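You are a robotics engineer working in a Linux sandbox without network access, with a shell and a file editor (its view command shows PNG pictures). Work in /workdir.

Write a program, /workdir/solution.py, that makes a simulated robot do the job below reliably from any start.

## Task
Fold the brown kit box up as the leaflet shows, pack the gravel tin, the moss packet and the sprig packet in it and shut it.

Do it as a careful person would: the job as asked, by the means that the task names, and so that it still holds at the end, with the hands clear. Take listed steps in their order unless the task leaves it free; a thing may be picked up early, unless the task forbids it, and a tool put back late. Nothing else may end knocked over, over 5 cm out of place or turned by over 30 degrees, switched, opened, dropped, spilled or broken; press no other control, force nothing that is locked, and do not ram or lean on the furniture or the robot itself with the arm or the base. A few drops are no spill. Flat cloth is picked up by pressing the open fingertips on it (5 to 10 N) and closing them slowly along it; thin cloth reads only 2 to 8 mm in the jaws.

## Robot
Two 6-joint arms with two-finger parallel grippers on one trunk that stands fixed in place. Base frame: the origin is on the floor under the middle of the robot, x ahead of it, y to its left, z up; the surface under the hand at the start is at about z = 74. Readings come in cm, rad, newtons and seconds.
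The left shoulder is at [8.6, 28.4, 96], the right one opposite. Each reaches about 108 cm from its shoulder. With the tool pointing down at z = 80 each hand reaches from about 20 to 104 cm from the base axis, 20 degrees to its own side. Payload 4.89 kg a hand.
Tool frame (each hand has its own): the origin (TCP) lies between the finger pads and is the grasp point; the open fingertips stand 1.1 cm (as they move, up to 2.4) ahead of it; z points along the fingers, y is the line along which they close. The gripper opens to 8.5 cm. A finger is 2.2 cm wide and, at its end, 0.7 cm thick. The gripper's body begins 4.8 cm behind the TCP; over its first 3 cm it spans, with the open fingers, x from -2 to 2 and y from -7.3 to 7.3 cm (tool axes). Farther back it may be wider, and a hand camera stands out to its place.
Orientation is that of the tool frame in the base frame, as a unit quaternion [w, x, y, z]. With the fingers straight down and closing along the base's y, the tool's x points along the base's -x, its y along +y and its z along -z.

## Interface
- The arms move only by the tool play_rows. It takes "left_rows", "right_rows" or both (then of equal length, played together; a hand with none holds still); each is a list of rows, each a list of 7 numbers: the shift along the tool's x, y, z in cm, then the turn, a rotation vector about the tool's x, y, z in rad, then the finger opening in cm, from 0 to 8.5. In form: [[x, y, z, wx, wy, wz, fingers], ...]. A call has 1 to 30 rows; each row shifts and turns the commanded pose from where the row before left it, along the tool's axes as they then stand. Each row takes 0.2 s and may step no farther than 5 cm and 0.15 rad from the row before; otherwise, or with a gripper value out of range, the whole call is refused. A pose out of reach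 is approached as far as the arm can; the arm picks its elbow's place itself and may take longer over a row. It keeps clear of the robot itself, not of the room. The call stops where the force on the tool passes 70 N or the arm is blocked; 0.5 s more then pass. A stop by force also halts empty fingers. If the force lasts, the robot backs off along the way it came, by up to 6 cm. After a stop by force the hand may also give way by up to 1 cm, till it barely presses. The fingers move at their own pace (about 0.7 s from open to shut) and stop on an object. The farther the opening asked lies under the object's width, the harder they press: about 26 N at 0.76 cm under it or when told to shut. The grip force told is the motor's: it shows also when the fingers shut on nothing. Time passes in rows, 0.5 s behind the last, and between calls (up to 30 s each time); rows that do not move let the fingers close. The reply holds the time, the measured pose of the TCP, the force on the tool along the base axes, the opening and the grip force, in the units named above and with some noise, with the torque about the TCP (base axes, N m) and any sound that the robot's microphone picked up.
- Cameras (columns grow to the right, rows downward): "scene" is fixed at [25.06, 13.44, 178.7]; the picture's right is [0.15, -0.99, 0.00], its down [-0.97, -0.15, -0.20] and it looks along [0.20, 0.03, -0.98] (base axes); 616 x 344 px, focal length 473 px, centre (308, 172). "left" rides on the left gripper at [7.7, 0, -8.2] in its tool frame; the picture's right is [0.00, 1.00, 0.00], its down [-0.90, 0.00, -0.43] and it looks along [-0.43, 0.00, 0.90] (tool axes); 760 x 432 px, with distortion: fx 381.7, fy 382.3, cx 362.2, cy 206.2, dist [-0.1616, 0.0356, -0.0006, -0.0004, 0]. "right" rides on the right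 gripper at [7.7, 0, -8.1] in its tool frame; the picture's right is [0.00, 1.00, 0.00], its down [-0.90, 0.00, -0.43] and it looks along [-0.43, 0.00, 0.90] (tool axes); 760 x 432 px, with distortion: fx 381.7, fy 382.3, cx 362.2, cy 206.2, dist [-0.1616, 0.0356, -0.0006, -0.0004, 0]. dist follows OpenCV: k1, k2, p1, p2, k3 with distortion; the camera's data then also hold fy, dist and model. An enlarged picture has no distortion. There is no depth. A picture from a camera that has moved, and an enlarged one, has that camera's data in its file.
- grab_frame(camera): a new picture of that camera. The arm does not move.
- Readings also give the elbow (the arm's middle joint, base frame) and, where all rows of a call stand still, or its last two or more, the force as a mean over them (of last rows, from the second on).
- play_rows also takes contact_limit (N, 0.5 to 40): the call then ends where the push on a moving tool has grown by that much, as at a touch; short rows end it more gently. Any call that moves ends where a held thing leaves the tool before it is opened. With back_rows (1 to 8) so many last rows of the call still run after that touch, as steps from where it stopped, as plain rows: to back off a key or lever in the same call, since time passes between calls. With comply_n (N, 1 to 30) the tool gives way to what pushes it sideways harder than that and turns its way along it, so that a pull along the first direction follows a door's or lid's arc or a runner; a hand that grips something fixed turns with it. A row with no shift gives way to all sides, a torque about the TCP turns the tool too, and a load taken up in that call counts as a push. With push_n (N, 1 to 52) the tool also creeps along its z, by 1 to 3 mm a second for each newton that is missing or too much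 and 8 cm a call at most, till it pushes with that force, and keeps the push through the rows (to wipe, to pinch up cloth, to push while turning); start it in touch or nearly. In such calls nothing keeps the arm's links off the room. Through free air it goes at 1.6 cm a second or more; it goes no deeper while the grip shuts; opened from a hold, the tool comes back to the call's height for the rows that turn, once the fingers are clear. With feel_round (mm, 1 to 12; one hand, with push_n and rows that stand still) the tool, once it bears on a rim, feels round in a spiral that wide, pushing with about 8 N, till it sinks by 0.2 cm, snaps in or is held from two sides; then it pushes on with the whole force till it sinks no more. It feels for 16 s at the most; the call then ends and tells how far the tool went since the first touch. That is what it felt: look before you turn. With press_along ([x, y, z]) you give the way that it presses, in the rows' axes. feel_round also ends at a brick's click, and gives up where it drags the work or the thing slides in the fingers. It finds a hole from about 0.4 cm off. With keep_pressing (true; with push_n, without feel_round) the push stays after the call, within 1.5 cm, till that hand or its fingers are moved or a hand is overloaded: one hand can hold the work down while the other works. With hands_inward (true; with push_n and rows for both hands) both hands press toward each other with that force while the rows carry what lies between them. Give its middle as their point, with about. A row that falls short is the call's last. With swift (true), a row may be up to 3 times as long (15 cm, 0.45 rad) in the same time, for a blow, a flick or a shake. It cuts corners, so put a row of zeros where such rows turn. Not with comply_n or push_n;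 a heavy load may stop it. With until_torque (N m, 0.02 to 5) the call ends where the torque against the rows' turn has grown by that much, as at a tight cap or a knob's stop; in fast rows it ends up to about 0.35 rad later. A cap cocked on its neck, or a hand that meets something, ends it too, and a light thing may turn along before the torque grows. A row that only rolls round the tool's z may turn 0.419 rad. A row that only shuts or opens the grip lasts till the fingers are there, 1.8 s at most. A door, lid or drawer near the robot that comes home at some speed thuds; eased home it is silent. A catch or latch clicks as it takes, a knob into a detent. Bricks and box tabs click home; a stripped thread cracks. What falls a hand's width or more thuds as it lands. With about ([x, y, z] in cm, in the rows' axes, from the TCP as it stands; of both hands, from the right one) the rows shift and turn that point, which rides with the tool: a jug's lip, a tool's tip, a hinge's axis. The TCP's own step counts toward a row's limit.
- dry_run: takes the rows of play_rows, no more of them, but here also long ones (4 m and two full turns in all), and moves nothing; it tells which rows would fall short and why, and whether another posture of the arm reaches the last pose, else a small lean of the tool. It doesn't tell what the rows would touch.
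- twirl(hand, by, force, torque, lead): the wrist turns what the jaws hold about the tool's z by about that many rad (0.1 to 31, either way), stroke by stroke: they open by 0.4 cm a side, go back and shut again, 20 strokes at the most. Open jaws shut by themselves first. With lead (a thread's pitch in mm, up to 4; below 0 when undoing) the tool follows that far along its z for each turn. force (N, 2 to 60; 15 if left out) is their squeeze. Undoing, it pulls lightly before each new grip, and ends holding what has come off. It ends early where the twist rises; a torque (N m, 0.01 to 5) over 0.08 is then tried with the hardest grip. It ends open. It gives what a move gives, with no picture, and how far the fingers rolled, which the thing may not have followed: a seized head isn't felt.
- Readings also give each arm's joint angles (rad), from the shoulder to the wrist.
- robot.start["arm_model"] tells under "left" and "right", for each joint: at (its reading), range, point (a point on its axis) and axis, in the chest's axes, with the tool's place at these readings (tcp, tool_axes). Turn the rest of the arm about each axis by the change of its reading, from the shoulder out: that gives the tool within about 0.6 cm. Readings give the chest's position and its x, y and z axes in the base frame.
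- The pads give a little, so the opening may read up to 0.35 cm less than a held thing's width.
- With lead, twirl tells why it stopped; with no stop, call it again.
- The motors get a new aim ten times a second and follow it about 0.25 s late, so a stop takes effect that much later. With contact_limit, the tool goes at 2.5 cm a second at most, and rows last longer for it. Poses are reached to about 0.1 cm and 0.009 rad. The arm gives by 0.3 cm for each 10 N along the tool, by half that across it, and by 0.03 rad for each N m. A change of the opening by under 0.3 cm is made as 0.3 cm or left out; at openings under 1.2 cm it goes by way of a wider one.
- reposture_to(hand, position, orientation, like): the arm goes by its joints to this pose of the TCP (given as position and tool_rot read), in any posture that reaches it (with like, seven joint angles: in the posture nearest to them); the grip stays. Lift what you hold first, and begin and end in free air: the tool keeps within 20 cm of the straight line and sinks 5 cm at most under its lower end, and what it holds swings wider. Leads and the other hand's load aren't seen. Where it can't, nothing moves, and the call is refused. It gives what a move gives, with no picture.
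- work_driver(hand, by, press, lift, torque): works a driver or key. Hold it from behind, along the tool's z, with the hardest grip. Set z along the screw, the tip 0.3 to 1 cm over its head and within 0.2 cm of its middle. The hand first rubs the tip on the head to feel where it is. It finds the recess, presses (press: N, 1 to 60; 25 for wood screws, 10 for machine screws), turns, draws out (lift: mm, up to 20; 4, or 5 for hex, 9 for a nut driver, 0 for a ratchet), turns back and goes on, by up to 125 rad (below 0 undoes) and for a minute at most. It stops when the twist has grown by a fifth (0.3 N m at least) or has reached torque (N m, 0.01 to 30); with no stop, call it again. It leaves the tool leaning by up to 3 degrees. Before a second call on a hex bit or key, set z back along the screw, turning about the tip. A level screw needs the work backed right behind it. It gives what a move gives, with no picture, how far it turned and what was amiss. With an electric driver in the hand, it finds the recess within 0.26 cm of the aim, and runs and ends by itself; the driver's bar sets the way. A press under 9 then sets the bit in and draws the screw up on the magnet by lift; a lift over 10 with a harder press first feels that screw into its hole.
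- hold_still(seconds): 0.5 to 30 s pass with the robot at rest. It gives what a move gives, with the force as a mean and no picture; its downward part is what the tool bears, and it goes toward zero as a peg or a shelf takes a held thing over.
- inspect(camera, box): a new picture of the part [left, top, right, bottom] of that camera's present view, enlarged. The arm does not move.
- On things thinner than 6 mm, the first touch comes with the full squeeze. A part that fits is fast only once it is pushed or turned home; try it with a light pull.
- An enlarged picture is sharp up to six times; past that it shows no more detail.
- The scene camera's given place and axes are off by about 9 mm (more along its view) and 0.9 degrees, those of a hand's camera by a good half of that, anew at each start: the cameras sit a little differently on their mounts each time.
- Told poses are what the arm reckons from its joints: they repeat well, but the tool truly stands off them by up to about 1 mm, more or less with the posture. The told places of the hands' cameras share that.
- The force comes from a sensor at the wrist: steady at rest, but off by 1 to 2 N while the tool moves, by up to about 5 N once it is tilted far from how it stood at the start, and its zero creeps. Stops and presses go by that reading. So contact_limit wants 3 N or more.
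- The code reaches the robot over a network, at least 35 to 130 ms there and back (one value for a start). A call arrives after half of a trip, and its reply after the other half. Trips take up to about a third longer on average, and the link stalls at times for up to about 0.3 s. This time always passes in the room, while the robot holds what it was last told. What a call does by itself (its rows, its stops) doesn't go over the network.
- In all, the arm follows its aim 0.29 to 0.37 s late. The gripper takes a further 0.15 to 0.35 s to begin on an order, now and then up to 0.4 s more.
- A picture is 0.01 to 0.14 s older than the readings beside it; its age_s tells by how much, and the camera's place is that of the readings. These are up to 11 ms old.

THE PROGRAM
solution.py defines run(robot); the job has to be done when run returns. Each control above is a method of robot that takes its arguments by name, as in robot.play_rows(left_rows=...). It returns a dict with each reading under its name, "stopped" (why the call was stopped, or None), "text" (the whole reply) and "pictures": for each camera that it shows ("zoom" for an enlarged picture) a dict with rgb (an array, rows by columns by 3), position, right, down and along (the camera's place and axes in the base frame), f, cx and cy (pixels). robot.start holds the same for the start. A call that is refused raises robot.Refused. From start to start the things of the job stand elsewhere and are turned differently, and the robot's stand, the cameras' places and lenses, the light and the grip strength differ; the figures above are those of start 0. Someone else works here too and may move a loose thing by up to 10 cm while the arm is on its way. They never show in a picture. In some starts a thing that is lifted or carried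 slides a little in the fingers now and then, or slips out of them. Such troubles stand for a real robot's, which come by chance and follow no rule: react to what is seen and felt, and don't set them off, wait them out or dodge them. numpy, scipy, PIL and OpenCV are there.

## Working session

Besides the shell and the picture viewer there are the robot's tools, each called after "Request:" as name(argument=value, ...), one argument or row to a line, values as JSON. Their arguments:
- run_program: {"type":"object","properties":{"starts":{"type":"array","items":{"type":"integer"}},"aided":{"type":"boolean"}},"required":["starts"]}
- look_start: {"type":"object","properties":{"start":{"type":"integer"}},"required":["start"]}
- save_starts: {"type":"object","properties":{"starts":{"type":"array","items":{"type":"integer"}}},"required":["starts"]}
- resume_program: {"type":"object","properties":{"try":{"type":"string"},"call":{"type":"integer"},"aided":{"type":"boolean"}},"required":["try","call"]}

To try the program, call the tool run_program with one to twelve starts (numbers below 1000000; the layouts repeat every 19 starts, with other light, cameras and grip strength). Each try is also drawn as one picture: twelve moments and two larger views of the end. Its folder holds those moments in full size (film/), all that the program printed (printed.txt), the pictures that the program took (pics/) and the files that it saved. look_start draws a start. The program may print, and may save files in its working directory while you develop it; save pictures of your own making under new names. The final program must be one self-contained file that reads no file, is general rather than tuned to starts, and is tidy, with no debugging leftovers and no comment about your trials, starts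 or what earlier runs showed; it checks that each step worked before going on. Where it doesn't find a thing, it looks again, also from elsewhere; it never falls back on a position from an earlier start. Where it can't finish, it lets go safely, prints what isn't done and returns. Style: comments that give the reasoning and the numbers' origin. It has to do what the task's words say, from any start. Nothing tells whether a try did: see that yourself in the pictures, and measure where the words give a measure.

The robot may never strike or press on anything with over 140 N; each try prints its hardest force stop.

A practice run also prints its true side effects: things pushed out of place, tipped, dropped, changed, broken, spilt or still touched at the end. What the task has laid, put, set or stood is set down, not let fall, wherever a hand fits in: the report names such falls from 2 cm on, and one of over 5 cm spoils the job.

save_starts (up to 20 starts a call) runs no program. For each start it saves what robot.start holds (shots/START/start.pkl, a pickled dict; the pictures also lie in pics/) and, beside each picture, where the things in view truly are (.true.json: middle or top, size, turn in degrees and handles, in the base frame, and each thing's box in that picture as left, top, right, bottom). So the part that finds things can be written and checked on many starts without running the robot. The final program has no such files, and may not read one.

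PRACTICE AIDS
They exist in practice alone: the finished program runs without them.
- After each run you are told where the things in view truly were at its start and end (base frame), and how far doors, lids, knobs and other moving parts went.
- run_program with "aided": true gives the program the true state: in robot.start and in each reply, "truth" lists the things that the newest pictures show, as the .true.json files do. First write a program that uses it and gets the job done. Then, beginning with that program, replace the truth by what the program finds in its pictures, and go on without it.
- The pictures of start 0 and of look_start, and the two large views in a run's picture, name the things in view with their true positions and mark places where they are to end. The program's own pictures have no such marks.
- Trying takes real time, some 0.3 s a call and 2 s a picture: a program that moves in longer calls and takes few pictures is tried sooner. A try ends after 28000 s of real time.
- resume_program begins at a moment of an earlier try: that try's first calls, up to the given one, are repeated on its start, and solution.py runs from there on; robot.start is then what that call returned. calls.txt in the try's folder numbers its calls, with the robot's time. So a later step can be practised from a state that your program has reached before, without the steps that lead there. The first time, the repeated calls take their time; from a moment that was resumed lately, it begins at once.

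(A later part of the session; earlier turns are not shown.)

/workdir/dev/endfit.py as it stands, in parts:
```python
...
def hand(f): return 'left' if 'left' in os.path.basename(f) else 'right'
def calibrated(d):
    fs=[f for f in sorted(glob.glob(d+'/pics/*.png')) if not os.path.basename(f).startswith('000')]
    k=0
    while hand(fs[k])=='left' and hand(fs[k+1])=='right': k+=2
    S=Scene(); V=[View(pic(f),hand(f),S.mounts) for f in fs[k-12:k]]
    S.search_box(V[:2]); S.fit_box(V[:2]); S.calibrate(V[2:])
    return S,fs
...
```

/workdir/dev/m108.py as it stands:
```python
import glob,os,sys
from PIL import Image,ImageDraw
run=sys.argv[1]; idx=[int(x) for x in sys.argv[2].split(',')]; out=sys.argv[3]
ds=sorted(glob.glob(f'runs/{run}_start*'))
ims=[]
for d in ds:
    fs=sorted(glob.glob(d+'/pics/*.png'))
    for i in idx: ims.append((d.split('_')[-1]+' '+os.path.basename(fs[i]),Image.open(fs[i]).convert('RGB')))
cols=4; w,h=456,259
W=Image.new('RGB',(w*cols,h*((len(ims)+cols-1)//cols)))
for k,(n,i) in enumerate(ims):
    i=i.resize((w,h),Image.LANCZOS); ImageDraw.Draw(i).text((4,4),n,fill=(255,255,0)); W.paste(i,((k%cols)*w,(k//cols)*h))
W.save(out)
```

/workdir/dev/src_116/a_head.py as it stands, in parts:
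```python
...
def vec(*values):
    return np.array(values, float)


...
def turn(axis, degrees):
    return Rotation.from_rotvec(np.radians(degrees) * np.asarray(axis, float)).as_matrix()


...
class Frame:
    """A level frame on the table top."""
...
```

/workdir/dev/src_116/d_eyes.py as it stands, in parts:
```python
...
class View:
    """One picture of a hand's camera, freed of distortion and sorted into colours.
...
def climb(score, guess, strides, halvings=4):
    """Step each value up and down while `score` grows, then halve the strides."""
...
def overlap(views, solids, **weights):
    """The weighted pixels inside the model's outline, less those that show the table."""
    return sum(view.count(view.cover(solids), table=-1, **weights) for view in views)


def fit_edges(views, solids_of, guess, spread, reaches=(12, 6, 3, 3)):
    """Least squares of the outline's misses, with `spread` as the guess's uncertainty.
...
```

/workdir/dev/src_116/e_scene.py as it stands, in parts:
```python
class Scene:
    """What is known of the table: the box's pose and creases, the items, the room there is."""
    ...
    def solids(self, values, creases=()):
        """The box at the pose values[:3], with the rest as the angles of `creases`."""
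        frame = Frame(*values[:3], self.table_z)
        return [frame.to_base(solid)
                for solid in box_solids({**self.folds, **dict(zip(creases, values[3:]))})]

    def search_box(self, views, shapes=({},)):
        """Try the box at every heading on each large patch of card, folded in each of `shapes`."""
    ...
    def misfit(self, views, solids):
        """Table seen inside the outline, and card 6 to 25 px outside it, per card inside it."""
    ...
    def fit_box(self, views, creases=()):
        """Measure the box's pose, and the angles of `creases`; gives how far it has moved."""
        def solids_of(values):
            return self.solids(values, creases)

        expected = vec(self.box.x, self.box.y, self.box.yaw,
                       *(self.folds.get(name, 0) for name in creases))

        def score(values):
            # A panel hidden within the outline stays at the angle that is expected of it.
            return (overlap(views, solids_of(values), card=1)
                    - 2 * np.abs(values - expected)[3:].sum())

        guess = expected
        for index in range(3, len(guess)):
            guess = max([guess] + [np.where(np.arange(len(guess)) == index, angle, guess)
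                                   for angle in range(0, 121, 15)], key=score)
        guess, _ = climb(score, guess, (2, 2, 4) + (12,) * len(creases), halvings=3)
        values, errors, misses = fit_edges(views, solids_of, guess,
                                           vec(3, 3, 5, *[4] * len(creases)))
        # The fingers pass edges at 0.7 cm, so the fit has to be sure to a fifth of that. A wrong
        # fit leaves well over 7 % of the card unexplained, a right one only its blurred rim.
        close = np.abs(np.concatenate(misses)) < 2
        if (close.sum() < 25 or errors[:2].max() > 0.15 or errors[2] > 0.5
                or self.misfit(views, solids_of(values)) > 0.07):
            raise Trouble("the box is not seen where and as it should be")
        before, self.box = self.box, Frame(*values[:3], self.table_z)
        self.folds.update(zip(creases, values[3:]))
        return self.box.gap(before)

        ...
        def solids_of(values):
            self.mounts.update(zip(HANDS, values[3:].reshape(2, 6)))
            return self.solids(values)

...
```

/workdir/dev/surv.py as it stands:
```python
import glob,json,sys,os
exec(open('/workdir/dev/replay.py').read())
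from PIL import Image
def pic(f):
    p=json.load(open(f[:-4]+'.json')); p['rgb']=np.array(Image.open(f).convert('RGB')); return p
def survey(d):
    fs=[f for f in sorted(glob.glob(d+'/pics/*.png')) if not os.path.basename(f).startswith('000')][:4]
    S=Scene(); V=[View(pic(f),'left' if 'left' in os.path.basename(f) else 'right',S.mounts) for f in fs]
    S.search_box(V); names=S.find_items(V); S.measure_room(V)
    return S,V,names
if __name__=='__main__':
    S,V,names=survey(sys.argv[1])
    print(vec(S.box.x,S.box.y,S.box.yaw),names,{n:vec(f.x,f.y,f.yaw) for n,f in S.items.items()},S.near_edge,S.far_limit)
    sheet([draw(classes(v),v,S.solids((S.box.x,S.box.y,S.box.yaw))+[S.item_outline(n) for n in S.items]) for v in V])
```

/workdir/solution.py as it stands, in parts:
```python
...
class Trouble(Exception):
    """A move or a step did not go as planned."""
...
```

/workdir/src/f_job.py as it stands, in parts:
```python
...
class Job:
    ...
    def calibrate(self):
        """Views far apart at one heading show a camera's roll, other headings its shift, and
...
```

```bash
cd /workdir && cat > dev/precal2.py <<'EOF'
import sys
exec(open('/workdir/dev/endfit.py').read().rsplit("if __name__",1)[0])
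d=sys.argv[1]
S,fs=calibrated(d); true={h:m.copy() for h,m in S.mounts.items()}; print(d,true,vec(S.box.x,S.box.y,S.box.yaw)); tb=S.box
k=0
while hand(fs[k])=='left' and hand(fs[k+1])=='right': k+=2
def shifted(f,scale):
    # a picture whose told pose is off by scale times the true mount error
    p=pic(f); m=true[hand(f)]*(1-scale)
    A=np.column_stack([p[k] for k in('right','down','along')]); p['position']=vec(*p['position'])+A@m[:3]; A=A@turn(m[3:],1)
    p['right'],p['down'],p['along']=A.T; return p
for scale in map(float,sys.argv[2:]):
    S=Scene(); V=[View(shifted(f,scale),hand(f),S.mounts) for f in fs[k-12:k]]
    S.search_box(V[:2]); g=vec(S.box.x,S.box.y,S.box.yaw)
    v,e,m=fit_edges(V[:2],S.solids,g,vec(3,3,5))
    o=f'scale {scale}: err {v-(tb.x,tb.y,tb.yaw)} mis {S.misfit(V[:2],S.solids(v)):.3f} n{[int((np.abs(x)<2).sum()) for x in m]}'
    sc=lambda v: overlap(V[:2],S.solids(v),card=1)
    f,_=climb(sc,(v[0],v[1]+17,v[2]+180),(2,2,4)); f,e,m=fit_edges(V[:2],S.solids,f,vec(3,3,5)); o+=f' flipped {S.misfit(V[:2],S.solids(f)):.3f}'
    S.box=Frame(*v,74)
    try: S.calibrate(V[2:]); o+=f' cal err {vec(S.box.x,S.box.y,S.box.yaw)-(tb.x,tb.y,tb.yaw)}'
    except Trouble as e: o+=' '+str(e)
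    print(o)
EOF
(python3 dev/precal2.py runs/116_start79 1 1.3 1.6 2 > /tmp/a.txt &  python3 dev/precal2.py runs/108_start47 1 1.5 2 2.5 > /tmp/b.txt; wait); cat /tmp/a.txt /tmp/b.txt
```

```text
runs/116_start79 {'left': array([-0.22, -0.  , -1.7 ,  0.21, -0.23, -0.29]), 'right': array([-0.12,  0.09, -1.29,  0.12,  0.21,  0.05])} [45.84 22.86 -0.64]
scale 1.0: err [-0.26  0.4  -0.16] mis 0.053 n[78, 62] flipped 0.095 cal err [0. 0. 0.]
scale 1.3: err [-0.32  0.55 -0.15] mis 0.070 n[62, 51] flipped 0.108 cal err [-0. -0. -0.]
scale 1.6: err [-0.39  0.69 -0.16] mis 0.088 n[58, 48] flipped 0.122 cal err [ 0. -0. -0.]
scale 2.0: err [-0.5   0.87 -0.19] mis 0.114 n[53, 45] flipped 0.144 cal err [ 0. -0. -0.]
runs/108_start47 {'left': array([ 0.46,  0.21, -0.37,  0.38,  0.31, -0.25]), 'right': array([-0.21, -0.09, -1.05,  0.16, -0.25,  0.52])} [41.09 21.9   2.39]
scale 1.0: err [-0.75  0.52  0.13] mis 0.034 n[73, 81] flipped 0.074 cal err [0. 0. 0.]
scale 1.5: err [-1.13  0.8   0.15] mis 0.048 n[68, 74] flipped 0.084 cal err [ 0. -0. -0.]
scale 2.0: err [-1.51  1.07  0.18] mis 0.062 n[58, 58] flipped 0.091 cal err [ 0. -0. -0.]
scale 2.5: err [-1.88  1.32  0.21] mis 0.077 n[46, 51] flipped 0.100 cal err [ 0. -0. -0.]
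```

```bash
cd /workdir && python3 - <<'EOF'
p='src/e_scene.py'; s=open(p).read()
old=s[s.index("        # The fingers pass edges at 0.7 cm"):s.index('            raise Trouble("the box is not seen where')]
new='''        # The fingers pass edges at 0.7 cm, so the fit has to be sure to a fifth of that.
        close = np.abs(np.concatenate(misses)) < 2
        # A wrong fit leaves over 7 % of the card unexplained, a right one only its blurred rim.
        # Until the mounts are known, their errors may add as much again.
        allowed = 0.07 if self.mounts["left"].any() else 0.14
        if (close.sum() < 25 or errors[:2].max() > 0.15 or errors[2] > 0.5
                or self.misfit(views, solids_of(values)) > allowed):
'''
s=s.replace(old,new); open(p,'w').write(s)
EOF
./mk.py final && awk 'length>100' solution.py | wc -l; diff solution.py dev/solution_116.py
```

```text
0
662c662,663
<         # The fingers pass edges at 0.7 cm, so the fit has to be sure to a fifth of that.
---
>         # The fingers pass edges at 0.7 cm, so the fit has to be sure to a fifth of that. A wrong
>         # fit leaves well over 7 % of the card unexplained, a right one only its blurred rim.
664,666d664
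<         # A wrong fit leaves over 7 % of the card unexplained, a right one only its blurred rim.
<         # Until the mounts are known, their errors may add as much again.
<         allowed = 0.07 if self.mounts["left"].any() else 0.14
668c666
<                 or self.misfit(views, solids_of(values)) > allowed):
---
>                 or self.misfit(views, solids_of(values)) > 0.07):
991,992c989
<         self.arms.travel(**{hand: at(0, 1.5, 7)})  # fingers still shutting would land on the ear
<         self.arms.go(hand, at(0, 1.5))
---
>         self.arms.go(hand, [at(0, 1.5, 7), at(0, 1.5)])
```

Request:
run_program(
  starts=[78,79,80,81,82,83,84,85],
)

```text
start 78: the program ran to its end; ended at 818 s after 401 calls; force stops 0; side effects: none; picture: runs/119_start78/film.png
truly, at the start (base frame, cm): brown kit box middle [38.6, -2.1, 74.1], turned -2.0 degrees; gravel tin middle [53.0, -34.9, 75.0], turned 10.0 degrees; brown kit box inside top [38.6, -1.9, 74.3], turned -2.0 degrees; moss packet middle [32.3, -33.3, 75.0], turned -73.0 degrees; sprig packet middle [59.2, -15.0, 75.0], turned -122.0 degrees; brown kit box right side middle [50.4, -2.6, 74.1], turned to 0.0 degrees (shut 90.0, open 0.0); brown kit box right back ear middle [50.9, 9.7, 74.1], turned to 0.0 degrees (shut 90.0, open 0.0); leaflet middle [72.2, 20.8, 87.3], turned -86.0 degrees; brown kit box right front ear middle [50.0, -14.8, 74.1], turned to -0.0 degrees (shut 90.0, open 0.0); brown kit box back wall middle [39.1, 10.2, 74.1], turned to -0.0 degrees (shut 90.0, open 0.0); brown kit box inner wall middle [38.0, -20.4, 74.1], turned to -0.0 degrees (shut 90.0, open 0.0); brown kit box right lid wing middle [50.3, 21.9, 74.1], turned to 0.0 degrees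 (shut 90.0, open 0.0); brown kit box front wall middle [38.2, -14.4, 74.1], turned to -0.0 degrees (shut 90.0, open 0.0); brown kit box wall top middle [38.1, -17.4, 74.1], turned to -0.0 degrees (shut 90.0, open 0.0); brown kit box lid middle [39.5, 22.0, 74.1], turned to 0.0 degrees (shut 90.0, open 0.0); brown kit box left side middle [26.8, -1.7, 74.1], turned to 0.0 degrees (shut 90.0, open 0.0)
truly, at the end (base frame, cm): brown kit box wall top middle [42.9, -18.0, 79.4], turned to 94.5 degrees (shut 90.0, open 0.0); brown kit box front wall middle [42.9, -18.3, 76.8], turned to 89.5 degrees (shut 90.0, open 0.0); brown kit box inner wall middle [42.9, -17.7, 76.8], turned to 86.0 degrees (shut 90.0, open 0.0); brown kit box lid flap middle [42.9, -17.2, 76.9], turned to 85.0 degrees (shut 90.0, open 0.0); brown kit box lid middle [43.0, -7.9, 79.3], turned to 93.5 degrees (shut 90.0, open 0.0); brown kit box right lid wing middle [51.6, -8.3, 77.2], turned to 90.3 degrees (shut 90.0, open 0.0); brown kit box right side middle [52.1, -8.7, 76.8], turned to 90.0 degrees (shut 90.0, open 0.0); brown kit box left lid wing middle [34.2, -8.2, 77.2], turned to 88.6 degrees (shut 90.0, open 0.0); brown kit box left side middle [33.8, -8.6, 76.8], turned to 89.7 degrees (shut 90.0, open 0.0); brown kit box back wall middle [43.0, 1.1, 76.8], turned to 87.7 degrees (shut 90.0, open 0.0); leaflet middle [72.2, 20.8, 87.3], turned -86.0 degrees
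truly, parts that move: brown kit box right side turns from 90 (shut) to 0 (open) degrees: 0 at the start, 0 to 133.2 on the way, 90 at the end; brown kit box right back ear turns from 90 (shut) to 0 (open) degrees: 0 at the start, -0.2 to 149.9 on the way, 89.5 at the end; brown kit box right front ear turns from 90 (shut) to 0 (open) degrees: -0 at the start, -0 to 138.2 on the way, 89.6 at the end; brown kit box back wall turns from 90 (shut) to 0 (open) degrees: -0 at the start, -0.2 to 90.5 on the way, 87.7 at the end; brown kit box inner wall turns from 90 (shut) to 0 (open) degrees: -0 at the start, -0.1 to 110.5 on the way, 86 at the end; brown kit box right lid wing turns from 90 (shut) to 0 (open) degrees: 0 at the start, 0 to 155.1 on the way, 90.3 at the end; brown kit box front wall turns from 90 (shut) to 0 (open) degrees: -0 at the start, -0 to 91.2 on the way, 89.5 at the end; brown kit box wall top turns from 90 (shut) to 0 (open) degrees: -0 at the start, -0.1 to 97.2 on the way, 94.5 at the end
The box is folded, packed and shut.

start 79: the program ran to its end; ended at 771 s after 383 calls; force stops 0; side effects: none; picture: runs/119_start79/film.png
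truly, at the start (base frame, cm): brown kit box middle [42.6, 21.5, 74.1], turned 0.0 degrees; gravel tin middle [31.8, -11.2, 75.0], turned -170.0 degrees; brown kit box inside top [42.6, 21.7, 74.3], turned 0.0 degrees; moss packet middle [42.3, -6.9, 75.0], turned -5.0 degrees; sprig packet middle [63.5, -7.7, 75.0], turned 9.0 degrees; leaflet middle [75.3, 36.8, 87.3], turned -91.0 degrees; brown kit box right back ear middle [54.4, 33.8, 74.1], turned to 0.0 degrees (shut 90.0, open 0.0); brown kit box right lid wing middle [53.3, 46.0, 74.1], turned to 0.0 degrees (shut 90.0, open 0.0); brown kit box inner wall middle [42.6, 3.2, 74.1], turned to -0.0 degrees (shut 90.0, open 0.0); brown kit box right side middle [54.4, 21.5, 74.1], turned to 0.0 degrees (shut 90.0, open 0.0); brown kit box wall top middle [42.6, 6.2, 74.1], turned to -0.0 degrees (shut 90.0, open 0.0); brown kit box right front ear middle [54.4, 9.3, 74.1], turned to -0.0 degrees (shut 90.0, open 0.0); brown kit box back wall middle [42.6, 33.8, 74.1], turned to -0.0 degrees (shut 90.0, open 0.0); brown kit box front wall middle [42.6, 9.2, 74.1], turned to -0.0 degrees (shut 90.0, open 0.0); brown kit box lid middle [42.6, 45.6, 74.1], turned to 0.0 degrees (shut 90.0, open 0.0); brown kit box lid flap middle [42.5, 57.0, 74.1], turned to 0.0 degrees (shut 90.0, open 0.0)
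truly, at the end (base frame, cm): brown kit box wall top middle [46.2, -18.0, 79.4], turned to 94.6 degrees (shut 90.0, open 0.0); brown kit box front wall middle [46.2, -18.3, 76.8], turned to 89.5 degrees (shut 90.0, open 0.0); brown kit box lid flap middle [46.2, -17.2, 77.0], turned to 85.3 degrees (shut 90.0, open 0.0); brown kit box inner wall middle [46.2, -17.6, 76.8], turned to 85.8 degrees (shut 90.0, open 0.0); brown kit box lid middle [46.2, -7.9, 79.3], turned to 93.2 degrees (shut 90.0, open 0.0); brown kit box right lid wing middle [54.9, -8.3, 77.2], turned to 90.4 degrees (shut 90.0, open 0.0); brown kit box right side middle [55.4, -8.6, 76.8], turned to 89.9 degrees (shut 90.0, open 0.0); brown kit box left lid wing middle [37.6, -8.2, 77.2], turned to 90.7 degrees (shut 90.0, open 0.0); brown kit box left side middle [37.1, -8.6, 76.8], turned to 89.8 degrees (shut 90.0, open 0.0); brown kit box back wall middle [46.3, 1.2, 76.8], turned to 87.7 degrees (shut 90.0, open 0.0); leaflet middle [75.3, 36.8, 87.3], turned -91.0 degrees
truly, parts that move: brown kit box right back ear turns from 90 (shut) to 0 (open) degrees: 0 at the start, -0.2 to 151.6 on the way, 89.5 at the end; brown kit box right lid wing turns from 90 (shut) to 0 (open) degrees: 0 at the start, 0 to 155 on the way, 90.4 at the end; brown kit box inner wall turns from 90 (shut) to 0 (open) degrees: -0 at the start, -0 to 110.5 on the way, 85.8 at the end; brown kit box right side turns from 90 (shut) to 0 (open) degrees: 0 at the start, 0 to 133.3 on the way, 89.9 at the end; brown kit box wall top turns from 90 (shut) to 0 (open) degrees: -0 at the start, -0 to 97.4 on the way, 94.6 at the end; brown kit box right front ear turns from 90 (shut) to 0 (open) degrees: -0 at the start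, -0 to 138 on the way, 89.6 at the end; brown kit box back wall turns from 90 (shut) to 0 (open) degrees: -0 at the start, -0.2 to 90.6 on the way, 87.7 at the end; brown kit box front wall turns from 90 (shut) to 0 (open) degrees: -0 at the start, -0 to 91.2 on the way, 89.5 at the end
The box is folded, packed and shut.

start 80: the program ran to its end; ended at 781 s after 383 calls; force stops 0; side effects: none; picture: runs/119_start80/film.png
truly, at the start (base frame, cm): brown kit box middle [50.2, 21.1, 74.1], turned -5.0 degrees; gravel tin middle [36.2, -7.8, 75.0], turned 49.0 degrees; brown kit box inside top [50.2, 21.3, 74.3], turned -5.0 degrees; moss packet middle [58.9, -16.5, 75.0], turned 57.0 degrees; sprig packet middle [55.9, -6.0, 75.0], turned 153.0 degrees; brown kit box right back ear middle [62.9, 32.4, 74.1], turned to 0.0 degrees (shut 90.0, open 0.0); brown kit box right lid wing middle [62.9, 44.6, 74.1], turned to 0.0 degrees (shut 90.0, open 0.0); leaflet middle [83.7, 18.7, 87.3], turned -98.0 degrees; brown kit box back wall middle [51.2, 33.4, 74.1], turned to -0.0 degrees (shut 90.0, open 0.0); brown kit box inner wall middle [48.7, 2.9, 74.1], turned to -0.0 degrees (shut 90.0, open 0.0); brown kit box lid middle [52.2, 45.2, 74.1], turned to 0.0 degrees (shut 90.0, open 0.0); brown kit box right side middle [61.9, 20.1, 74.1], turned to 0.0 degrees (shut 90.0, open 0.0); brown kit box wall top middle [48.9, 5.9, 74.1], turned to -0.0 degrees (shut 90.0, open 0.0); brown kit box right front ear middle [60.9, 7.9, 74.1], turned to -0.0 degrees (shut 90.0, open 0.0); brown kit box front wall middle [49.1, 8.8, 74.1], turned to -0.0 degrees (shut 90.0, open 0.0); brown kit box lid flap middle [53.1, 56.5, 74.1], turned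 to 0.0 degrees (shut 90.0, open 0.0)
truly, at the end (base frame, cm): brown kit box middle [48.9, -8.0, 74.1], turned 0.0 degrees; brown kit box wall top middle [48.9, -17.3, 79.4], turned to 91.8 degrees (shut 90.0, open 0.0); brown kit box lid flap middle [48.9, -16.5, 77.1], turned to 85.7 degrees (shut 90.0, open 0.0); brown kit box front wall middle [48.9, -17.7, 76.8], turned to 89.5 degrees (shut 90.0, open 0.0); brown kit box inner wall middle [48.9, -17.0, 76.8], turned to 88.5 degrees (shut 90.0, open 0.0); brown kit box lid middle [48.9, -7.3, 79.4], turned to 92.8 degrees (shut 90.0, open 0.0); brown kit box right lid wing middle [57.6, -7.5, 77.3], turned to 89.5 degrees (shut 90.0, open 0.0); brown kit box right side middle [58.1, -7.9, 76.8], turned to 89.4 degrees (shut 90.0, open 0.0); brown kit box left lid wing middle [40.2, -7.7, 77.3], turned to 89.5 degrees (shut 90.0, open 0.0); brown kit box left side middle [39.7, -8.0, 76.8], turned to 89.4 degrees (shut 90.0, open 0.0); brown kit box back wall middle [48.8, 1.8, 76.8], turned to 87.6 degrees (shut 90.0, open 0.0); leaflet middle [83.7, 18.7, 87.3], turned -98.0 degrees
truly, parts that move: brown kit box right back ear turns from 90 (shut) to 0 (open) degrees: 0 at the start, 0 to 150.6 on the way, 89.5 at the end; brown kit box right lid wing turns from 90 (shut) to 0 (open) degrees: 0 at the start, 0 to 153.6 on the way, 89.5 at the end; brown kit box back wall turns from 90 (shut) to 0 (open) degrees: -0 at the start, -0.2 to 90.6 on the way, 87.6 at the end; brown kit box inner wall turns from 90 (shut) to 0 (open) degrees: -0 at the start, -0 to 110.4 on the way, 88.5 at the end; brown kit box lid turns from 90 (shut) to 0 (open) degrees: 0 at the start, -2.5 to 92.8 on the way, 92.8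 at the end; brown kit box right side turns from 90 (shut) to 0 (open) degrees: 0 at the start, 0 to 130.1 on the way, 89.4 at the end; brown kit box wall top turns from 90 (shut) to 0 (open) degrees: -0 at the start, -0 to 97.1 on the way, 91.8 at the end; brown kit box right front ear turns from 90 (shut) to 0 (open) degrees: -0 at the start, -0 to 139.4 on the way, 89.6 at the end
The box is folded, packed and shut.

start 81: the program ran to its end; ended at 771 s after 383 calls; force stops 0; side effects: none; picture: runs/119_start81/film.png
truly, at the start (base frame, cm): brown kit box middle [47.5, 17.7, 74.1], turned -1.0 degrees; gravel tin middle [47.8, -10.8, 75.0], turned -151.0 degrees; brown kit box inside top [47.5, 17.9, 74.3], turned -1.0 degrees; moss packet middle [35.1, -12.2, 75.0], turned 57.0 degrees; sprig packet middle [62.3, -18.6, 75.0], turned 15.0 degrees; leaflet middle [78.4, 16.1, 87.3], turned -103.0 degrees; brown kit box right back ear middle [59.6, 29.7, 74.1], turned to 0.0 degrees (shut 90.0, open 0.0); brown kit box right side middle [59.3, 17.5, 74.1], turned to 0.0 degrees (shut 90.0, open 0.0); brown kit box right lid wing middle [58.8, 41.9, 74.1], turned to 0.0 degrees (shut 90.0, open 0.0); brown kit box back wall middle [47.8, 30.0, 74.1], turned to -0.0 degrees (shut 90.0, open 0.0); brown kit box right front ear middle [59.1, 5.2, 74.1], turned to -0.0 degrees (shut 90.0, open 0.0); brown kit box lid middle [48.0, 41.8, 74.1], turned to 0.0 degrees (shut 90.0, open 0.0); brown kit box front wall middle [47.3, 5.4, 74.1], turned to -0.0 degrees (shut 90.0, open 0.0); brown kit box left back ear middle [36.0, 30.2, 74.1], turned to 0.0 degrees (shut 90.0, open 0.0); brown kit box wall top middle [47.2, 2.4, 74.1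], turned to -0.0 degrees (shut 90.0, open 0.0); brown kit box lid flap middle [48.2, 53.2, 74.1], turned to 0.0 degrees (shut 90.0, open 0.0)
truly, at the end (base frame, cm): brown kit box wall top middle [46.0, -17.2, 79.4], turned to 94.2 degrees (shut 90.0, open 0.0); brown kit box front wall middle [46.0, -17.5, 76.8], turned to 89.5 degrees (shut 90.0, open 0.0); brown kit box lid flap middle [46.0, -16.4, 77.0], turned to 85.5 degrees (shut 90.0, open 0.0); brown kit box inner wall middle [46.0, -16.9, 76.8], turned to 86.2 degrees (shut 90.0, open 0.0); brown kit box lid middle [46.0, -7.1, 79.3], turned to 93.0 degrees (shut 90.0, open 0.0); brown kit box right lid wing middle [54.7, -7.4, 77.2], turned to 90.4 degrees (shut 90.0, open 0.0); brown kit box right side middle [55.1, -7.8, 76.8], turned to 89.7 degrees (shut 90.0, open 0.0); brown kit box left lid wing middle [37.3, -7.5, 77.2], turned to 89.7 degrees (shut 90.0, open 0.0); brown kit box left side middle [36.8, -7.9, 76.8], turned to 89.7 degrees (shut 90.0, open 0.0); brown kit box back wall middle [45.9, 1.9, 76.8], turned to 87.6 degrees (shut 90.0, open 0.0); leaflet middle [78.4, 16.1, 87.3], turned -103.0 degrees
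truly, parts that move: brown kit box right back ear turns from 90 (shut) to 0 (open) degrees: 0 at the start, 0 to 152.4 on the way, 89.5 at the end; brown kit box right side turns from 90 (shut) to 0 (open) degrees: 0 at the start, 0 to 130.3 on the way, 89.7 at the end; brown kit box right lid wing turns from 90 (shut) to 0 (open) degrees: 0 at the start, 0 to 155.2 on the way, 90.4 at the end; brown kit box back wall turns from 90 (shut) to 0 (open) degrees: -0 at the start, -0.2 to 90.5 on the way, 87.6 at the end; brown kit box right front ear turns from 90 (shut) to 0 (open) degrees: -0 at the start, -0 to 139.1 on the way, 89.6 at the end; brown kit box lid turns from 90 (shut) to 0 (open) degrees: 0 at the start, -2.5 to 93 on the way, 93 at the end; brown kit box front wall turns from 90 (shut) to 0 (open) degrees: -0 at the start, -0 to 91.2 on the way, 89.5 at the end; brown kit box left back ear turns from 90 (shut) to 0 (open) degrees: 0 at the start, -0.2 to 149.5 on the way, 89.5 at the end
The box is folded, packed and shut.

start 82: the program ran to its end; ended at 804 s after 396 calls; force stops 0; side effects: none; picture: runs/119_start82/film.png
truly, at the start (base frame, cm): brown kit box middle [50.1, 5.8, 74.1], turned -19.0 degrees; gravel tin middle [44.3, -22.5, 75.0], turned -124.0 degrees; brown kit box inside top [50.1, 6.0, 74.3], turned -19.0 degrees; moss packet middle [66.3, -29.8, 75.0], turned -104.0 degrees; sprig packet middle [68.8, -19.4, 75.0], turned 87.0 degrees; brown kit box right back ear middle [65.3, 13.4, 74.1], turned to 0.0 degrees (shut 90.0, open 0.0); brown kit box back wall middle [54.2, 17.4, 74.1], turned to -0.0 degrees (shut 90.0, open 0.0); brown kit box right lid wing middle [68.4, 25.3, 74.1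], turned to 0.0 degrees (shut 90.0, open 0.0); brown kit box lid middle [58.1, 28.5, 74.1], turned to 0.0 degrees (shut 90.0, open 0.0); leaflet middle [85.8, 9.8, 87.3], turned -96.0 degrees; brown kit box right side middle [61.2, 1.9, 74.1], turned to 0.0 degrees (shut 90.0, open 0.0); brown kit box left back ear middle [43.0, 21.3, 74.1], turned to 0.0 degrees (shut 90.0, open 0.0); brown kit box left lid wing middle [48.0, 32.5, 74.1], turned to 0.0 degrees (shut 90.0, open 0.0); brown kit box lid flap middle [61.9, 39.2, 74.1], turned to 0.0 degrees (shut 90.0, open 0.0); brown kit box left side middle [38.9, 9.7, 74.1], turned to 0.0 degrees (shut 90.0, open 0.0); brown kit box right front ear middle [57.1, -9.7, 74.1], turned to -0.0 degrees (shut 90.0, open 0.0)
truly, at the end (base frame, cm): brown kit box wall top middle [53.5, -17.6, 79.4], turned to 94.4 degrees (shut 90.0, open 0.0); brown kit box lid flap middle [53.5, -16.9, 77.1], turned to 85.6 degrees (shut 90.0, open 0.0); brown kit box front wall middle [53.5, -18.0, 76.8], turned to 89.5 degrees (shut 90.0, open 0.0); brown kit box inner wall middle [53.5, -17.3, 76.8], turned to 86.1 degrees (shut 90.0, open 0.0); brown kit box lid middle [53.5, -7.6, 79.4], turned to 92.9 degrees (shut 90.0, open 0.0); brown kit box right lid wing middle [62.2, -7.9, 77.3], turned to 89.9 degrees (shut 90.0, open 0.0); brown kit box right side middle [62.7, -8.3, 76.8], turned to 90.2 degrees (shut 90.0, open 0.0); brown kit box left lid wing middle [44.8, -7.9, 77.3], turned to 90.1 degrees (shut 90.0, open 0.0); brown kit box left side middle [44.4, -8.3, 76.8], turned to 89.7 degrees (shut 90.0, open 0.0); brown kit box back wall middle [53.6, 1.5, 76.8], turned to 87.6 degrees (shut 90.0, open 0.0); leaflet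 middle [85.8, 9.8, 87.3], turned -96.0 degrees
truly, parts that move: brown kit box right back ear turns from 90 (shut) to 0 (open) degrees: 0 at the start, -0.1 to 150.8 on the way, 89.5 at the end; brown kit box back wall turns from 90 (shut) to 0 (open) degrees: -0 at the start, -0.2 to 90.5 on the way, 87.6 at the end; brown kit box right lid wing turns from 90 (shut) to 0 (open) degrees: 0 at the start, 0 to 154.1 on the way, 89.9 at the end; brown kit box lid turns from 90 (shut) to 0 (open) degrees: 0 at the start, -2.5 to 92.9 on the way, 92.9 at the end; brown kit box right side turns from 90 (shut) to 0 (open) degrees: 0 at the start, 0 to 131.7 on the way, 90.2 at the end; brown kit box left back ear turns from 90 (shut) to 0 (open) degrees: 0 at the start, 0 to 150.2 on the way, 89.5 at the end; brown kit box left lid wing turns from 90 (shut) to 0 (open) degrees: 0 at the start, 0 to 155.1 on the way, 90.1 at the end; brown kit box lid flap turns from 90 (shut) to 0 (open) degrees: 0 at the start, 0 to 108.4 on the way, 85.6 at the end
The box is folded, packed and shut.

start 83: the program ran to its end; ended at 892 s after 475 calls; force stops 0; side effects: none; picture: runs/119_start83/film.png
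truly, at the start (base frame, cm): brown kit box middle [49.7, 9.2, 74.1], turned -2.0 degrees; gravel tin middle [37.7, -20.7, 75.0], turned 166.0 degrees; brown kit box inside top [49.8, 9.3, 74.3], turned -2.0 degrees; moss packet middle [66.1, -8.1, 75.0], turned 64.0 degrees; sprig packet middle [53.2, -26.8, 75.0], turned -179.0 degrees; brown kit box right side middle [61.6, 8.7, 74.1], turned to 0.0 degrees (shut 90.0, open 0.0); brown kit box right back ear middle [62.1, 20.9, 74.1], turned to 0.0 degrees (shut 90.0, open 0.0); brown kit box back wall middle [50.3, 21.5, 74.1], turned to -0.0 degrees (shut 90.0, open 0.0); leaflet middle [81.2, 29.0, 87.3], turned -91.0 degrees; brown kit box right front ear middle [61.0, -3.6, 74.1], turned to -0.0 degrees (shut 90.0, open 0.0); brown kit box right lid wing middle [61.6, 33.2, 74.1], turned to 0.0 degrees (shut 90.0, open 0.0); brown kit box front wall middle [49.2, -3.2, 74.1], turned to -0.0 degrees (shut 90.0, open 0.0); brown kit box lid middle [50.8, 33.3, 74.1], turned to 0.0 degrees (shut 90.0, open 0.0); brown kit box left side middle [37.9, 9.7, 74.1], turned to 0.0 degrees (shut 90.0, open 0.0); brown kit box wall top middle [49.1, -6.1, 74.1], turned to -0.0 degrees (shut 90.0, open 0.0); brown kit box left back ear middle [38.5, 21.9, 74.1], turned to 0.0 degrees (shut 90.0, open 0.0)
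truly, at the end (base frame, cm): brown kit box wall top middle [48.9, -17.4, 79.4], turned to 94.2 degrees (shut 90.0, open 0.0); brown kit box front wall middle [48.9, -17.7, 76.8], turned to 89.5 degrees (shut 90.0, open 0.0); brown kit box lid flap middle [48.9, -16.6, 77.0], turned to 85.6 degrees (shut 90.0, open 0.0); brown kit box inner wall middle [48.9, -17.1, 76.8], turned to 86.0 degrees (shut 90.0, open 0.0); brown kit box lid middle [49.0, -7.3, 79.3], turned to 93.1 degrees (shut 90.0, open 0.0); brown kit box right lid wing middle [57.7, -7.7, 77.2], turned to 90.7 degrees (shut 90.0, open 0.0); brown kit box right side middle [58.1, -8.1, 76.8], turned to 89.7 degrees (shut 90.0, open 0.0); brown kit box left lid wing middle [40.3, -7.6, 77.2], turned to 90.6 degrees (shut 90.0, open 0.0); brown kit box left side middle [39.8, -8.0, 76.8], turned to 89.7 degrees (shut 90.0, open 0.0); brown kit box back wall middle [49.0, 1.7, 76.8], turned to 87.7 degrees (shut 90.0, open 0.0); leaflet middle [81.2, 29.0, 87.3], turned -91.0 degrees
truly, parts that move: brown kit box right side turns from 90 (shut) to 0 (open) degrees: 0 at the start, 0 to 130.4 on the way, 89.7 at the end; brown kit box right back ear turns from 90 (shut) to 0 (open) degrees: 0 at the start, 0 to 151 on the way, 89.5 at the end; brown kit box back wall turns from 90 (shut) to 0 (open) degrees: -0 at the start, -0.2 to 90.5 on the way, 87.7 at the end; brown kit box right front ear turns from 90 (shut) to 0 (open) degrees: -0 at the start, -0 to 138.6 on the way, 89.6 at the end; brown kit box right lid wing turns from 90 (shut) to 0 (open) degrees: 0 at the start, 0 to 155.6 on the way, 90.7 at the end; brown kit box front wall turns from 90 (shut) to 0 (open) degrees: -0 at the start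, -0 to 91.2 on the way, 89.5 at the end; brown kit box lid turns from 90 (shut) to 0 (open) degrees: 0 at the start, -2.5 to 93.1 on the way, 93.1 at the end; brown kit box left side turns from 90 (shut) to 0 (open) degrees: 0 at the start, 0 to 129.7 on the way, 89.7 at the end
Trying again: the gravel tin is not between the fingers
Trying again: stopped in row 2 (right hand): the held thing left the tool; the commanded pose is now the measured one
Trying again: stopped in row 6 (right hand): the held thing left the tool; the commanded pose is now the measured one
The box is folded, packed and shut.

start 84: the program ran to its end; ended at 807 s after 402 calls; force stops 0; side effects: none; picture: runs/119_start84/film.png
truly, at the start (base frame, cm): brown kit box middle [38.5, 19.6, 74.1], turned -37.0 degrees; gravel tin middle [53.9, -1.5, 75.0], turned -172.0 degrees; brown kit box inside top [38.6, 19.7, 74.3], turned -37.0 degrees; moss packet middle [41.6, -21.7, 75.0], turned -93.0 degrees; sprig packet middle [44.9, -11.1, 75.0], turned -62.0 degrees; leaflet middle [77.5, 27.7, 87.3], turned -90.0 degrees; brown kit box lid flap middle [60.1, 47.7, 74.1], turned to 0.0 degrees (shut 90.0, open 0.0); brown kit box right lid wing middle [62.0, 32.4, 74.1], turned to 0.0 degrees (shut 90.0, open 0.0); brown kit box lid middle [53.2, 38.7, 74.1], turned to 0.0 degrees (shut 90.0, open 0.0); brown kit box left lid wing middle [44.8, 45.6, 74.1], turned to 0.0 degrees (shut 90.0, open 0.0); brown kit box right front ear middle [40.4, 2.7, 74.1], turned to -0.0 degrees (shut 90.0, open 0.0); brown kit box back wall middle [46.0, 29.4, 74.1], turned to -0.0 degrees (shut 90.0, open 0.0); brown kit box right back ear middle [55.3, 22.1, 74.1],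 turned to 0.0 degrees (shut 90.0, open 0.0); brown kit box right side middle [47.9, 12.4, 74.1], turned to 0.0 degrees (shut 90.0, open 0.0); brown kit box left back ear middle [36.6, 36.5, 74.1], turned to 0.0 degrees (shut 90.0, open 0.0); brown kit box inner wall middle [27.4, 5.1, 74.1], turned to 0.0 degrees (shut 90.0, open 0.0)
truly, at the end (base frame, cm): brown kit box wall top middle [46.1, -17.3, 79.4], turned to 94.6 degrees (shut 90.0, open 0.0); brown kit box front wall middle [46.1, -17.7, 76.8], turned to 89.5 degrees (shut 90.0, open 0.0); brown kit box lid flap middle [46.1, -16.5, 77.0], turned to 85.3 degrees (shut 90.0, open 0.0); brown kit box inner wall middle [46.1, -17.0, 76.8], turned to 85.8 degrees (shut 90.0, open 0.0); brown kit box lid middle [46.3, -7.3, 79.3], turned to 93.2 degrees (shut 90.0, open 0.0); brown kit box right lid wing middle [55.0, -7.8, 77.2], turned to 90.5 degrees (shut 90.0, open 0.0); brown kit box right side middle [55.4, -8.2, 76.8], turned to 90.8 degrees (shut 90.0, open 0.0); brown kit box left lid wing middle [37.6, -7.4, 77.2], turned to 89.5 degrees (shut 90.0, open 0.0); brown kit box left side middle [37.2, -7.8, 76.8], turned to 89.8 degrees (shut 90.0, open 0.0); brown kit box back wall middle [46.5, 1.8, 76.8], turned to 87.7 degrees (shut 90.0, open 0.0); leaflet middle [77.5, 27.7, 87.3], turned -90.0 degrees
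truly, parts that move: brown kit box lid flap turns from 90 (shut) to 0 (open) degrees: 0 at the start, 0 to 110.6 on the way, 85.3 at the end; brown kit box right lid wing turns from 90 (shut) to 0 (open) degrees: 0 at the start, 0 to 155.5 on the way, 90.5 at the end; brown kit box lid turns from 90 (shut) to 0 (open) degrees: 0 at the start, -2.4 to 93.2 on the way, 93.2 at the end; brown kit box left lid wing turns from 90 (shut) to 0 (open) degrees: 0 at the start, 0 to 154.1 on the way, 89.5 at the end; brown kit box right front ear turns from 90 (shut) to 0 (open) degrees: -0 at the start, -0 to 136.8 on the way, 89.6 at the end; brown kit box back wall turns from 90 (shut) to 0 (open) degrees: -0 at the start, -0.2 to 90.5 on the way, 87.7 at the end; brown kit box right back ear turns from 90 (shut) to 0 (open) degrees: 0 at the start, -0.2 to 151.3 on the way, 89.5 at the end; brown kit box right side turns from 90 (shut) to 0 (open) degrees: 0 at the start, 0 to 133.5 on the way, 90.8 at the end
The box is folded, packed and shut.

start 85: the program ran to its end; ended at 810 s after 406 calls; force stops 0; side effects: none; picture: runs/119_start85/film.png
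truly, at the start (base frame, cm): brown kit box middle [39.8, 24.7, 74.1], turned 18.0 degrees; gravel tin middle [56.7, -17.1, 75.0], turned -77.0 degrees; brown kit box inside top [39.7, 24.9, 74.3], turned 18.0 degrees; moss packet middle [26.7, -11.0, 75.0], turned 50.0 degrees; sprig packet middle [38.3, -11.3, 75.0], turned -77.0 degrees; leaflet middle [68.3, 37.8, 87.3], turned -90.0 degrees; brown kit box right side middle [51.0, 28.4, 74.1], turned to 0.0 degrees (shut 90.0, open 0.0); brown kit box right front ear middle [54.8, 16.7, 74.1], turned to -0.0 degrees (shut 90.0, open 0.0); brown kit box right back ear middle [47.2, 40.0, 74.1], turned to 0.0 degrees (shut 90.0, open 0.0); brown kit box front wall middle [43.6, 13.0, 74.1], turned to -0.0 degrees (shut 90.0, open 0.0); brown kit box back wall middle [36.0, 36.5, 74.1], turned to -0.0 degrees (shut 90.0, open 0.0); brown kit box wall top middle [44.5, 10.2, 74.1], turned to -0.0 degrees (shut 90.0, open 0.0); brown kit box inner wall middle [45.4, 7.4, 74.1], turned to -0.0 degrees (shut 90.0, open 0.0); brown kit box left side middle [28.5, 21.1, 74.1], turned to 0.0 degrees (shut 90.0, open 0.0); brown kit box right lid wing middle [42.5, 51.4, 74.1], turned to 0.0 degrees (shut 90.0, open 0.0); brown kit box left front ear middle [32.3, 9.4, 74.1], turned to -0.0 degrees (shut 90.0, open 0.0)
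truly, at the end (base frame, cm): brown kit box wall top middle [40.7, -17.8, 79.4], turned to 94.4 degrees (shut 90.0, open 0.0); brown kit box front wall middle [40.7, -18.1, 76.8], turned to 89.5 degrees (shut 90.0, open 0.0); brown kit box lid flap middle [40.7, -17.0, 77.0], turned to 85.3 degrees (shut 90.0, open 0.0); brown kit box inner wall middle [40.7, -17.4, 76.8], turned to 86.0 degrees (shut 90.0, open 0.0); brown kit box lid middle [40.7, -7.7, 79.3], turned to 93.2 degrees (shut 90.0, open 0.0); brown kit box right lid wing middle [49.4, -8.0, 77.2], turned to 89.7 degrees (shut 90.0, open 0.0); brown kit box right side middle [49.8, -8.4, 76.8], turned to 89.7 degrees (shut 90.0, open 0.0); brown kit box left lid wing middle [31.9, -8.0, 77.2], turned to 89.2 degrees (shut 90.0, open 0.0); brown kit box left side middle [31.5, -8.4, 76.8], turned to 89.7 degrees (shut 90.0, open 0.0); brown kit box back wall middle [40.7, 1.3, 76.8], turned to 87.7 degrees (shut 90.0, open 0.0); leaflet middle [68.3, 37.8, 87.3], turned -90.0 degrees
truly, parts that move: brown kit box right side turns from 90 (shut) to 0 (open) degrees: 0 at the start, 0 to 133.2 on the way, 89.7 at the end; brown kit box right front ear turns from 90 (shut) to 0 (open) degrees: -0 at the start, -0 to 138.2 on the way, 89.6 at the end; brown kit box right back ear turns from 90 (shut) to 0 (open) degrees: 0 at the start, -0.2 to 149.2 on the way, 89.5 at the end; brown kit box front wall turns from 90 (shut) to 0 (open) degrees: -0 at the start, -0 to 91.2 on the way, 89.5 at the end; brown kit box back wall turns from 90 (shut) to 0 (open) degrees: -0 at the start, -0.2 to 90.5 on the way, 87.7 at the end; brown kit box wall top turns from 90 (shut) to 0 (open) degrees: -0 at the start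, -0 to 97.1 on the way, 94.4 at the end; brown kit box inner wall turns from 90 (shut) to 0 (open) degrees: -0 at the start, -0 to 109.1 on the way, 86 at the end; brown kit box left side turns from 90 (shut) to 0 (open) degrees: 0 at the start, 0 to 130.2 on the way, 89.7 at the end
Trying again: stopped in row 12 (right hand): the held thing left the tool; the commanded pose is now the measured one
The box is folded, packed and shut.
```

```bash
cd /workdir && cp solution.py dev/solution_119.py && cp -r src dev/src_119 && python3 dev/m108.py 119 -14,-2 pics/m108.png
```

```text
(no output)
```

View /workdir/pics/m108.png

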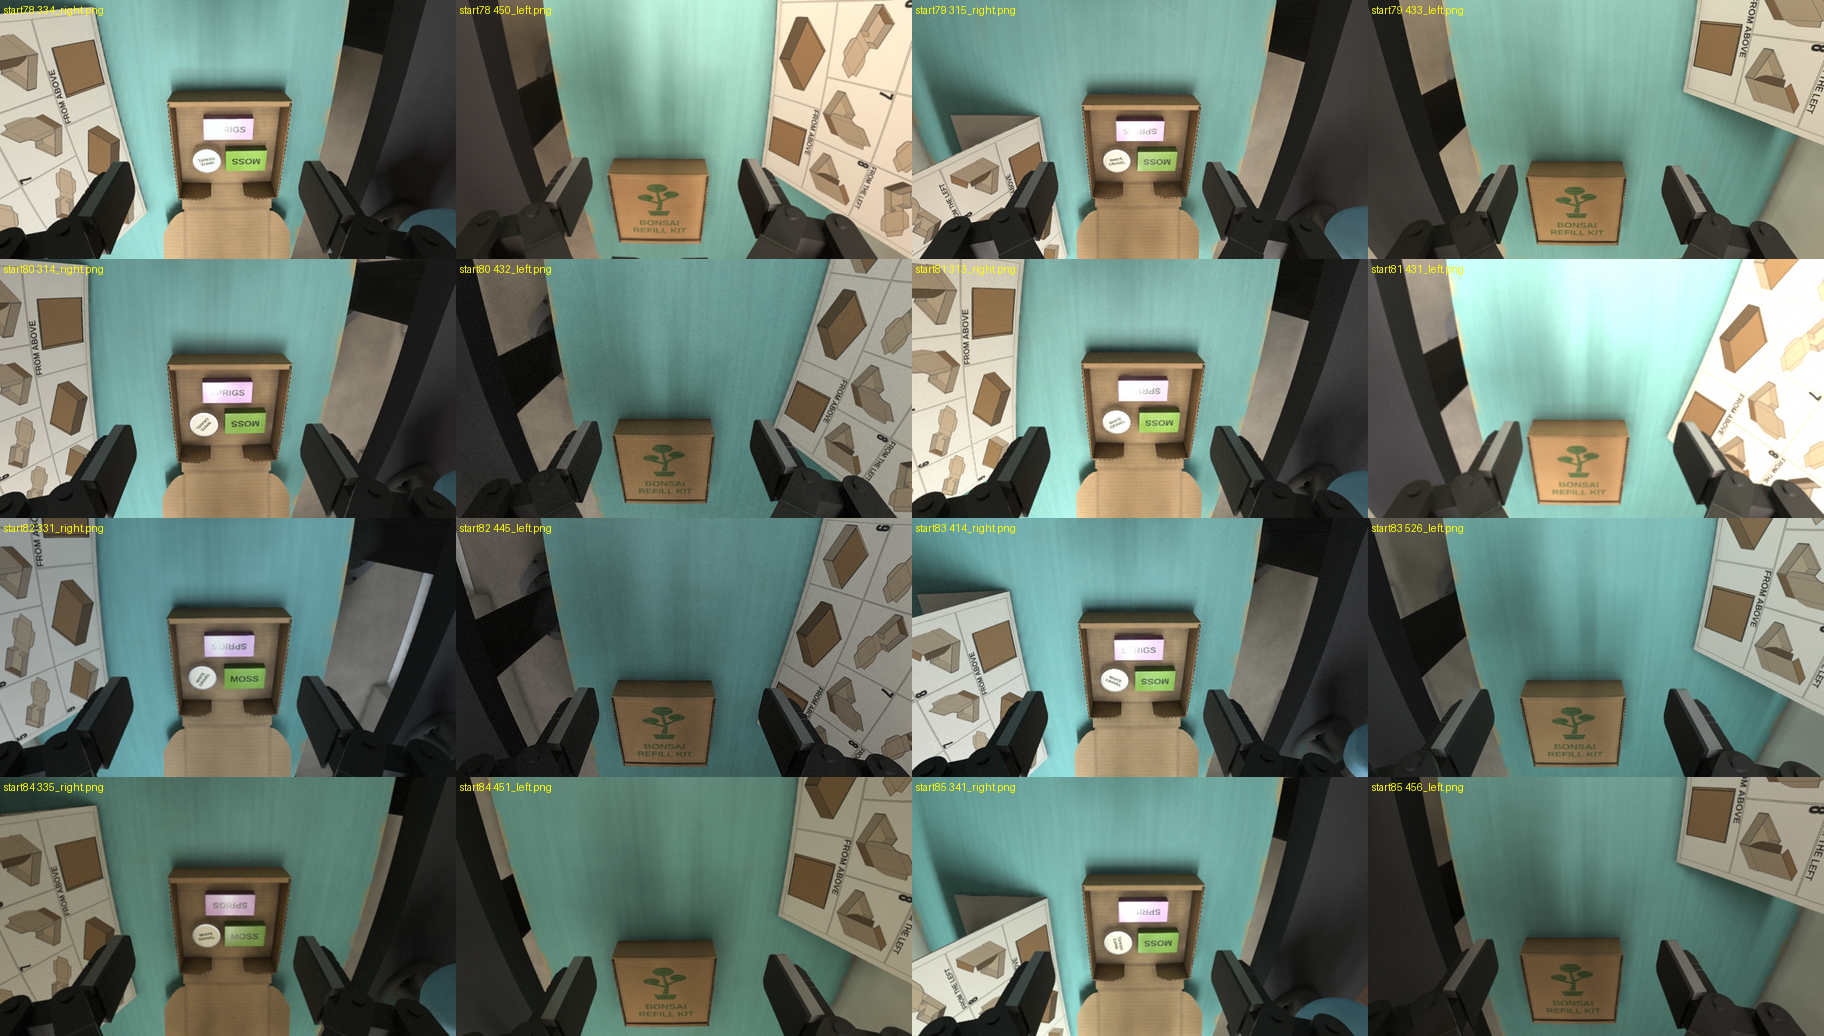

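```bash
cd /workdir && grep -c "left the tool\|has slipped" runs/1{08,09,10,15,16,19}_*/printed.txt | grep -v ":0"; for d in 116_start72 116_start77 119_start83 119_start85; do echo "== $d"; python3 - $d <<'EOF'
import sys
L=[l.split() for l in open(f'/workdir/runs/{sys.argv[1]}/calls.txt')]
s=''.join({'play_rows':'p','hold_still':'h','grab_frame':'g'}[l[3]] for l in L)
import re
# item grips: look (g), travel (ph), then a run of plays
for m in re.finditer(r'hgph(p{5,})(h?)',s):
    if m.start()>190 and m.start()<len(s)-105:
        a=m.start(1); print(a+1,len(m.group(1)),[round(float(L[i][1])-float(L[i-1][1]),1) for i in range(a,m.end(2))])
EOF
done
```

```text
runs/110_start61/printed.txt:1
runs/110_start62/printed.txt:1
runs/110_start64/printed.txt:1
runs/116_start72/printed.txt:1
runs/116_start77/printed.txt:1
runs/119_start83/printed.txt:2
runs/119_start85/printed.txt:1
== 116_start72
221 7 [3.8, 1.6, 1.6, 1.6, 1.6, 1.8, 1.4, 1.7]
244 12 [3.8, 1.8, 1.4, 1.6, 1.4, 1.6, 1.2, 4.8, 2.4, 1.6, 1.4, 1.7, 1.1]
267 12 [3.8, 1.6, 1.9, 1.8, 1.9, 2.3, 1.2, 5.0, 2.6, 1.6, 1.4, 1.7, 1.1]
290 12 [3.8, 1.6, 1.6, 1.4, 1.4, 2.3, 1.2, 5.0, 2.4, 1.6, 1.4, 1.7, 1.1]
== 116_start77
200 7 [3.8, 1.5, 1.8, 1.7, 1.2, 1.5, 1.3, 1.6]
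223 12 [3.7, 1.7, 1.8, 1.8, 1.1, 1.6, 1.1, 4.3, 2.4, 1.5, 1.3, 1.6, 1.1]
246 12 [3.8, 1.5, 1.8, 1.1, 1.8, 1.3, 1.2, 4.1, 2.4, 2.0, 1.3, 1.6, 1.1]
269 12 [3.7, 1.6, 1.5, 1.5, 1.6, 1.3, 1.1, 5.0, 2.3, 1.6, 1.3, 1.6, 1.1]
== 119_start83
208 15 [3.7, 1.4, 1.7, 1.0, 1.7, 1.1, 1.0, 1.1, 1.8, 1.4, 1.9, 1.5, 1.4, 1.9, 1.4, 1.6]
242 7 [3.6, 1.5, 1.3, 1.4, 1.5, 1.5, 1.4, 1.6]
265 8 [3.6, 1.3, 1.3, 1.4, 1.5, 1.5, 1.0, 1.7, 1.6]
305 12 [3.7, 1.4, 1.5, 1.3, 1.4, 1.7, 1.1, 3.8, 2.3, 1.5, 1.2, 1.5, 1.0]
328 12 [3.6, 1.7, 1.2, 1.0, 1.7, 1.5, 1.0, 4.5, 2.3, 1.4, 1.3, 1.4, 1.1]
351 12 [3.7, 1.4, 1.3, 1.2, 1.5, 1.5, 1.0, 4.7, 2.3, 1.4, 1.3, 1.5, 1.0]
== 119_start85
207 8 [3.8, 1.5, 1.6, 1.3, 1.6, 1.3, 2.1, 2.9, 1.6]
234 12 [3.8, 1.5, 1.5, 1.6, 1.4, 1.5, 1.1, 3.0, 2.3, 1.6, 1.3, 1.7, 1.0]
257 12 [3.7, 1.6, 1.8, 1.1, 2.0, 1.5, 1.2, 4.1, 2.4, 1.5, 1.3, 1.7, 1.1]
280 12 [3.8, 1.5, 1.6, 1.3, 1.6, 1.5, 1.1, 4.8, 2.6, 1.5, 1.4, 1.6, 1.1]
```

```bash
cd /workdir && cat > solution.py <<'EOF'
def run(robot):
    def show(tag, r):
        print(tag, r["right_grip_width"], r["right_finger_force"], r["right_position"], r["right_wrist_force"], r["stopped"] if "stopped" in r else "")
    show("start", robot.start)
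    show("hold", robot.hold_still(seconds=0.5))
    show("lift", robot.play_rows(right_rows=[[0, 0, -1.6, 0, 0, 0, 4.8]] * 2))
    show("hold", robot.hold_still(seconds=1))
EOF
```

```text
(no output)
```

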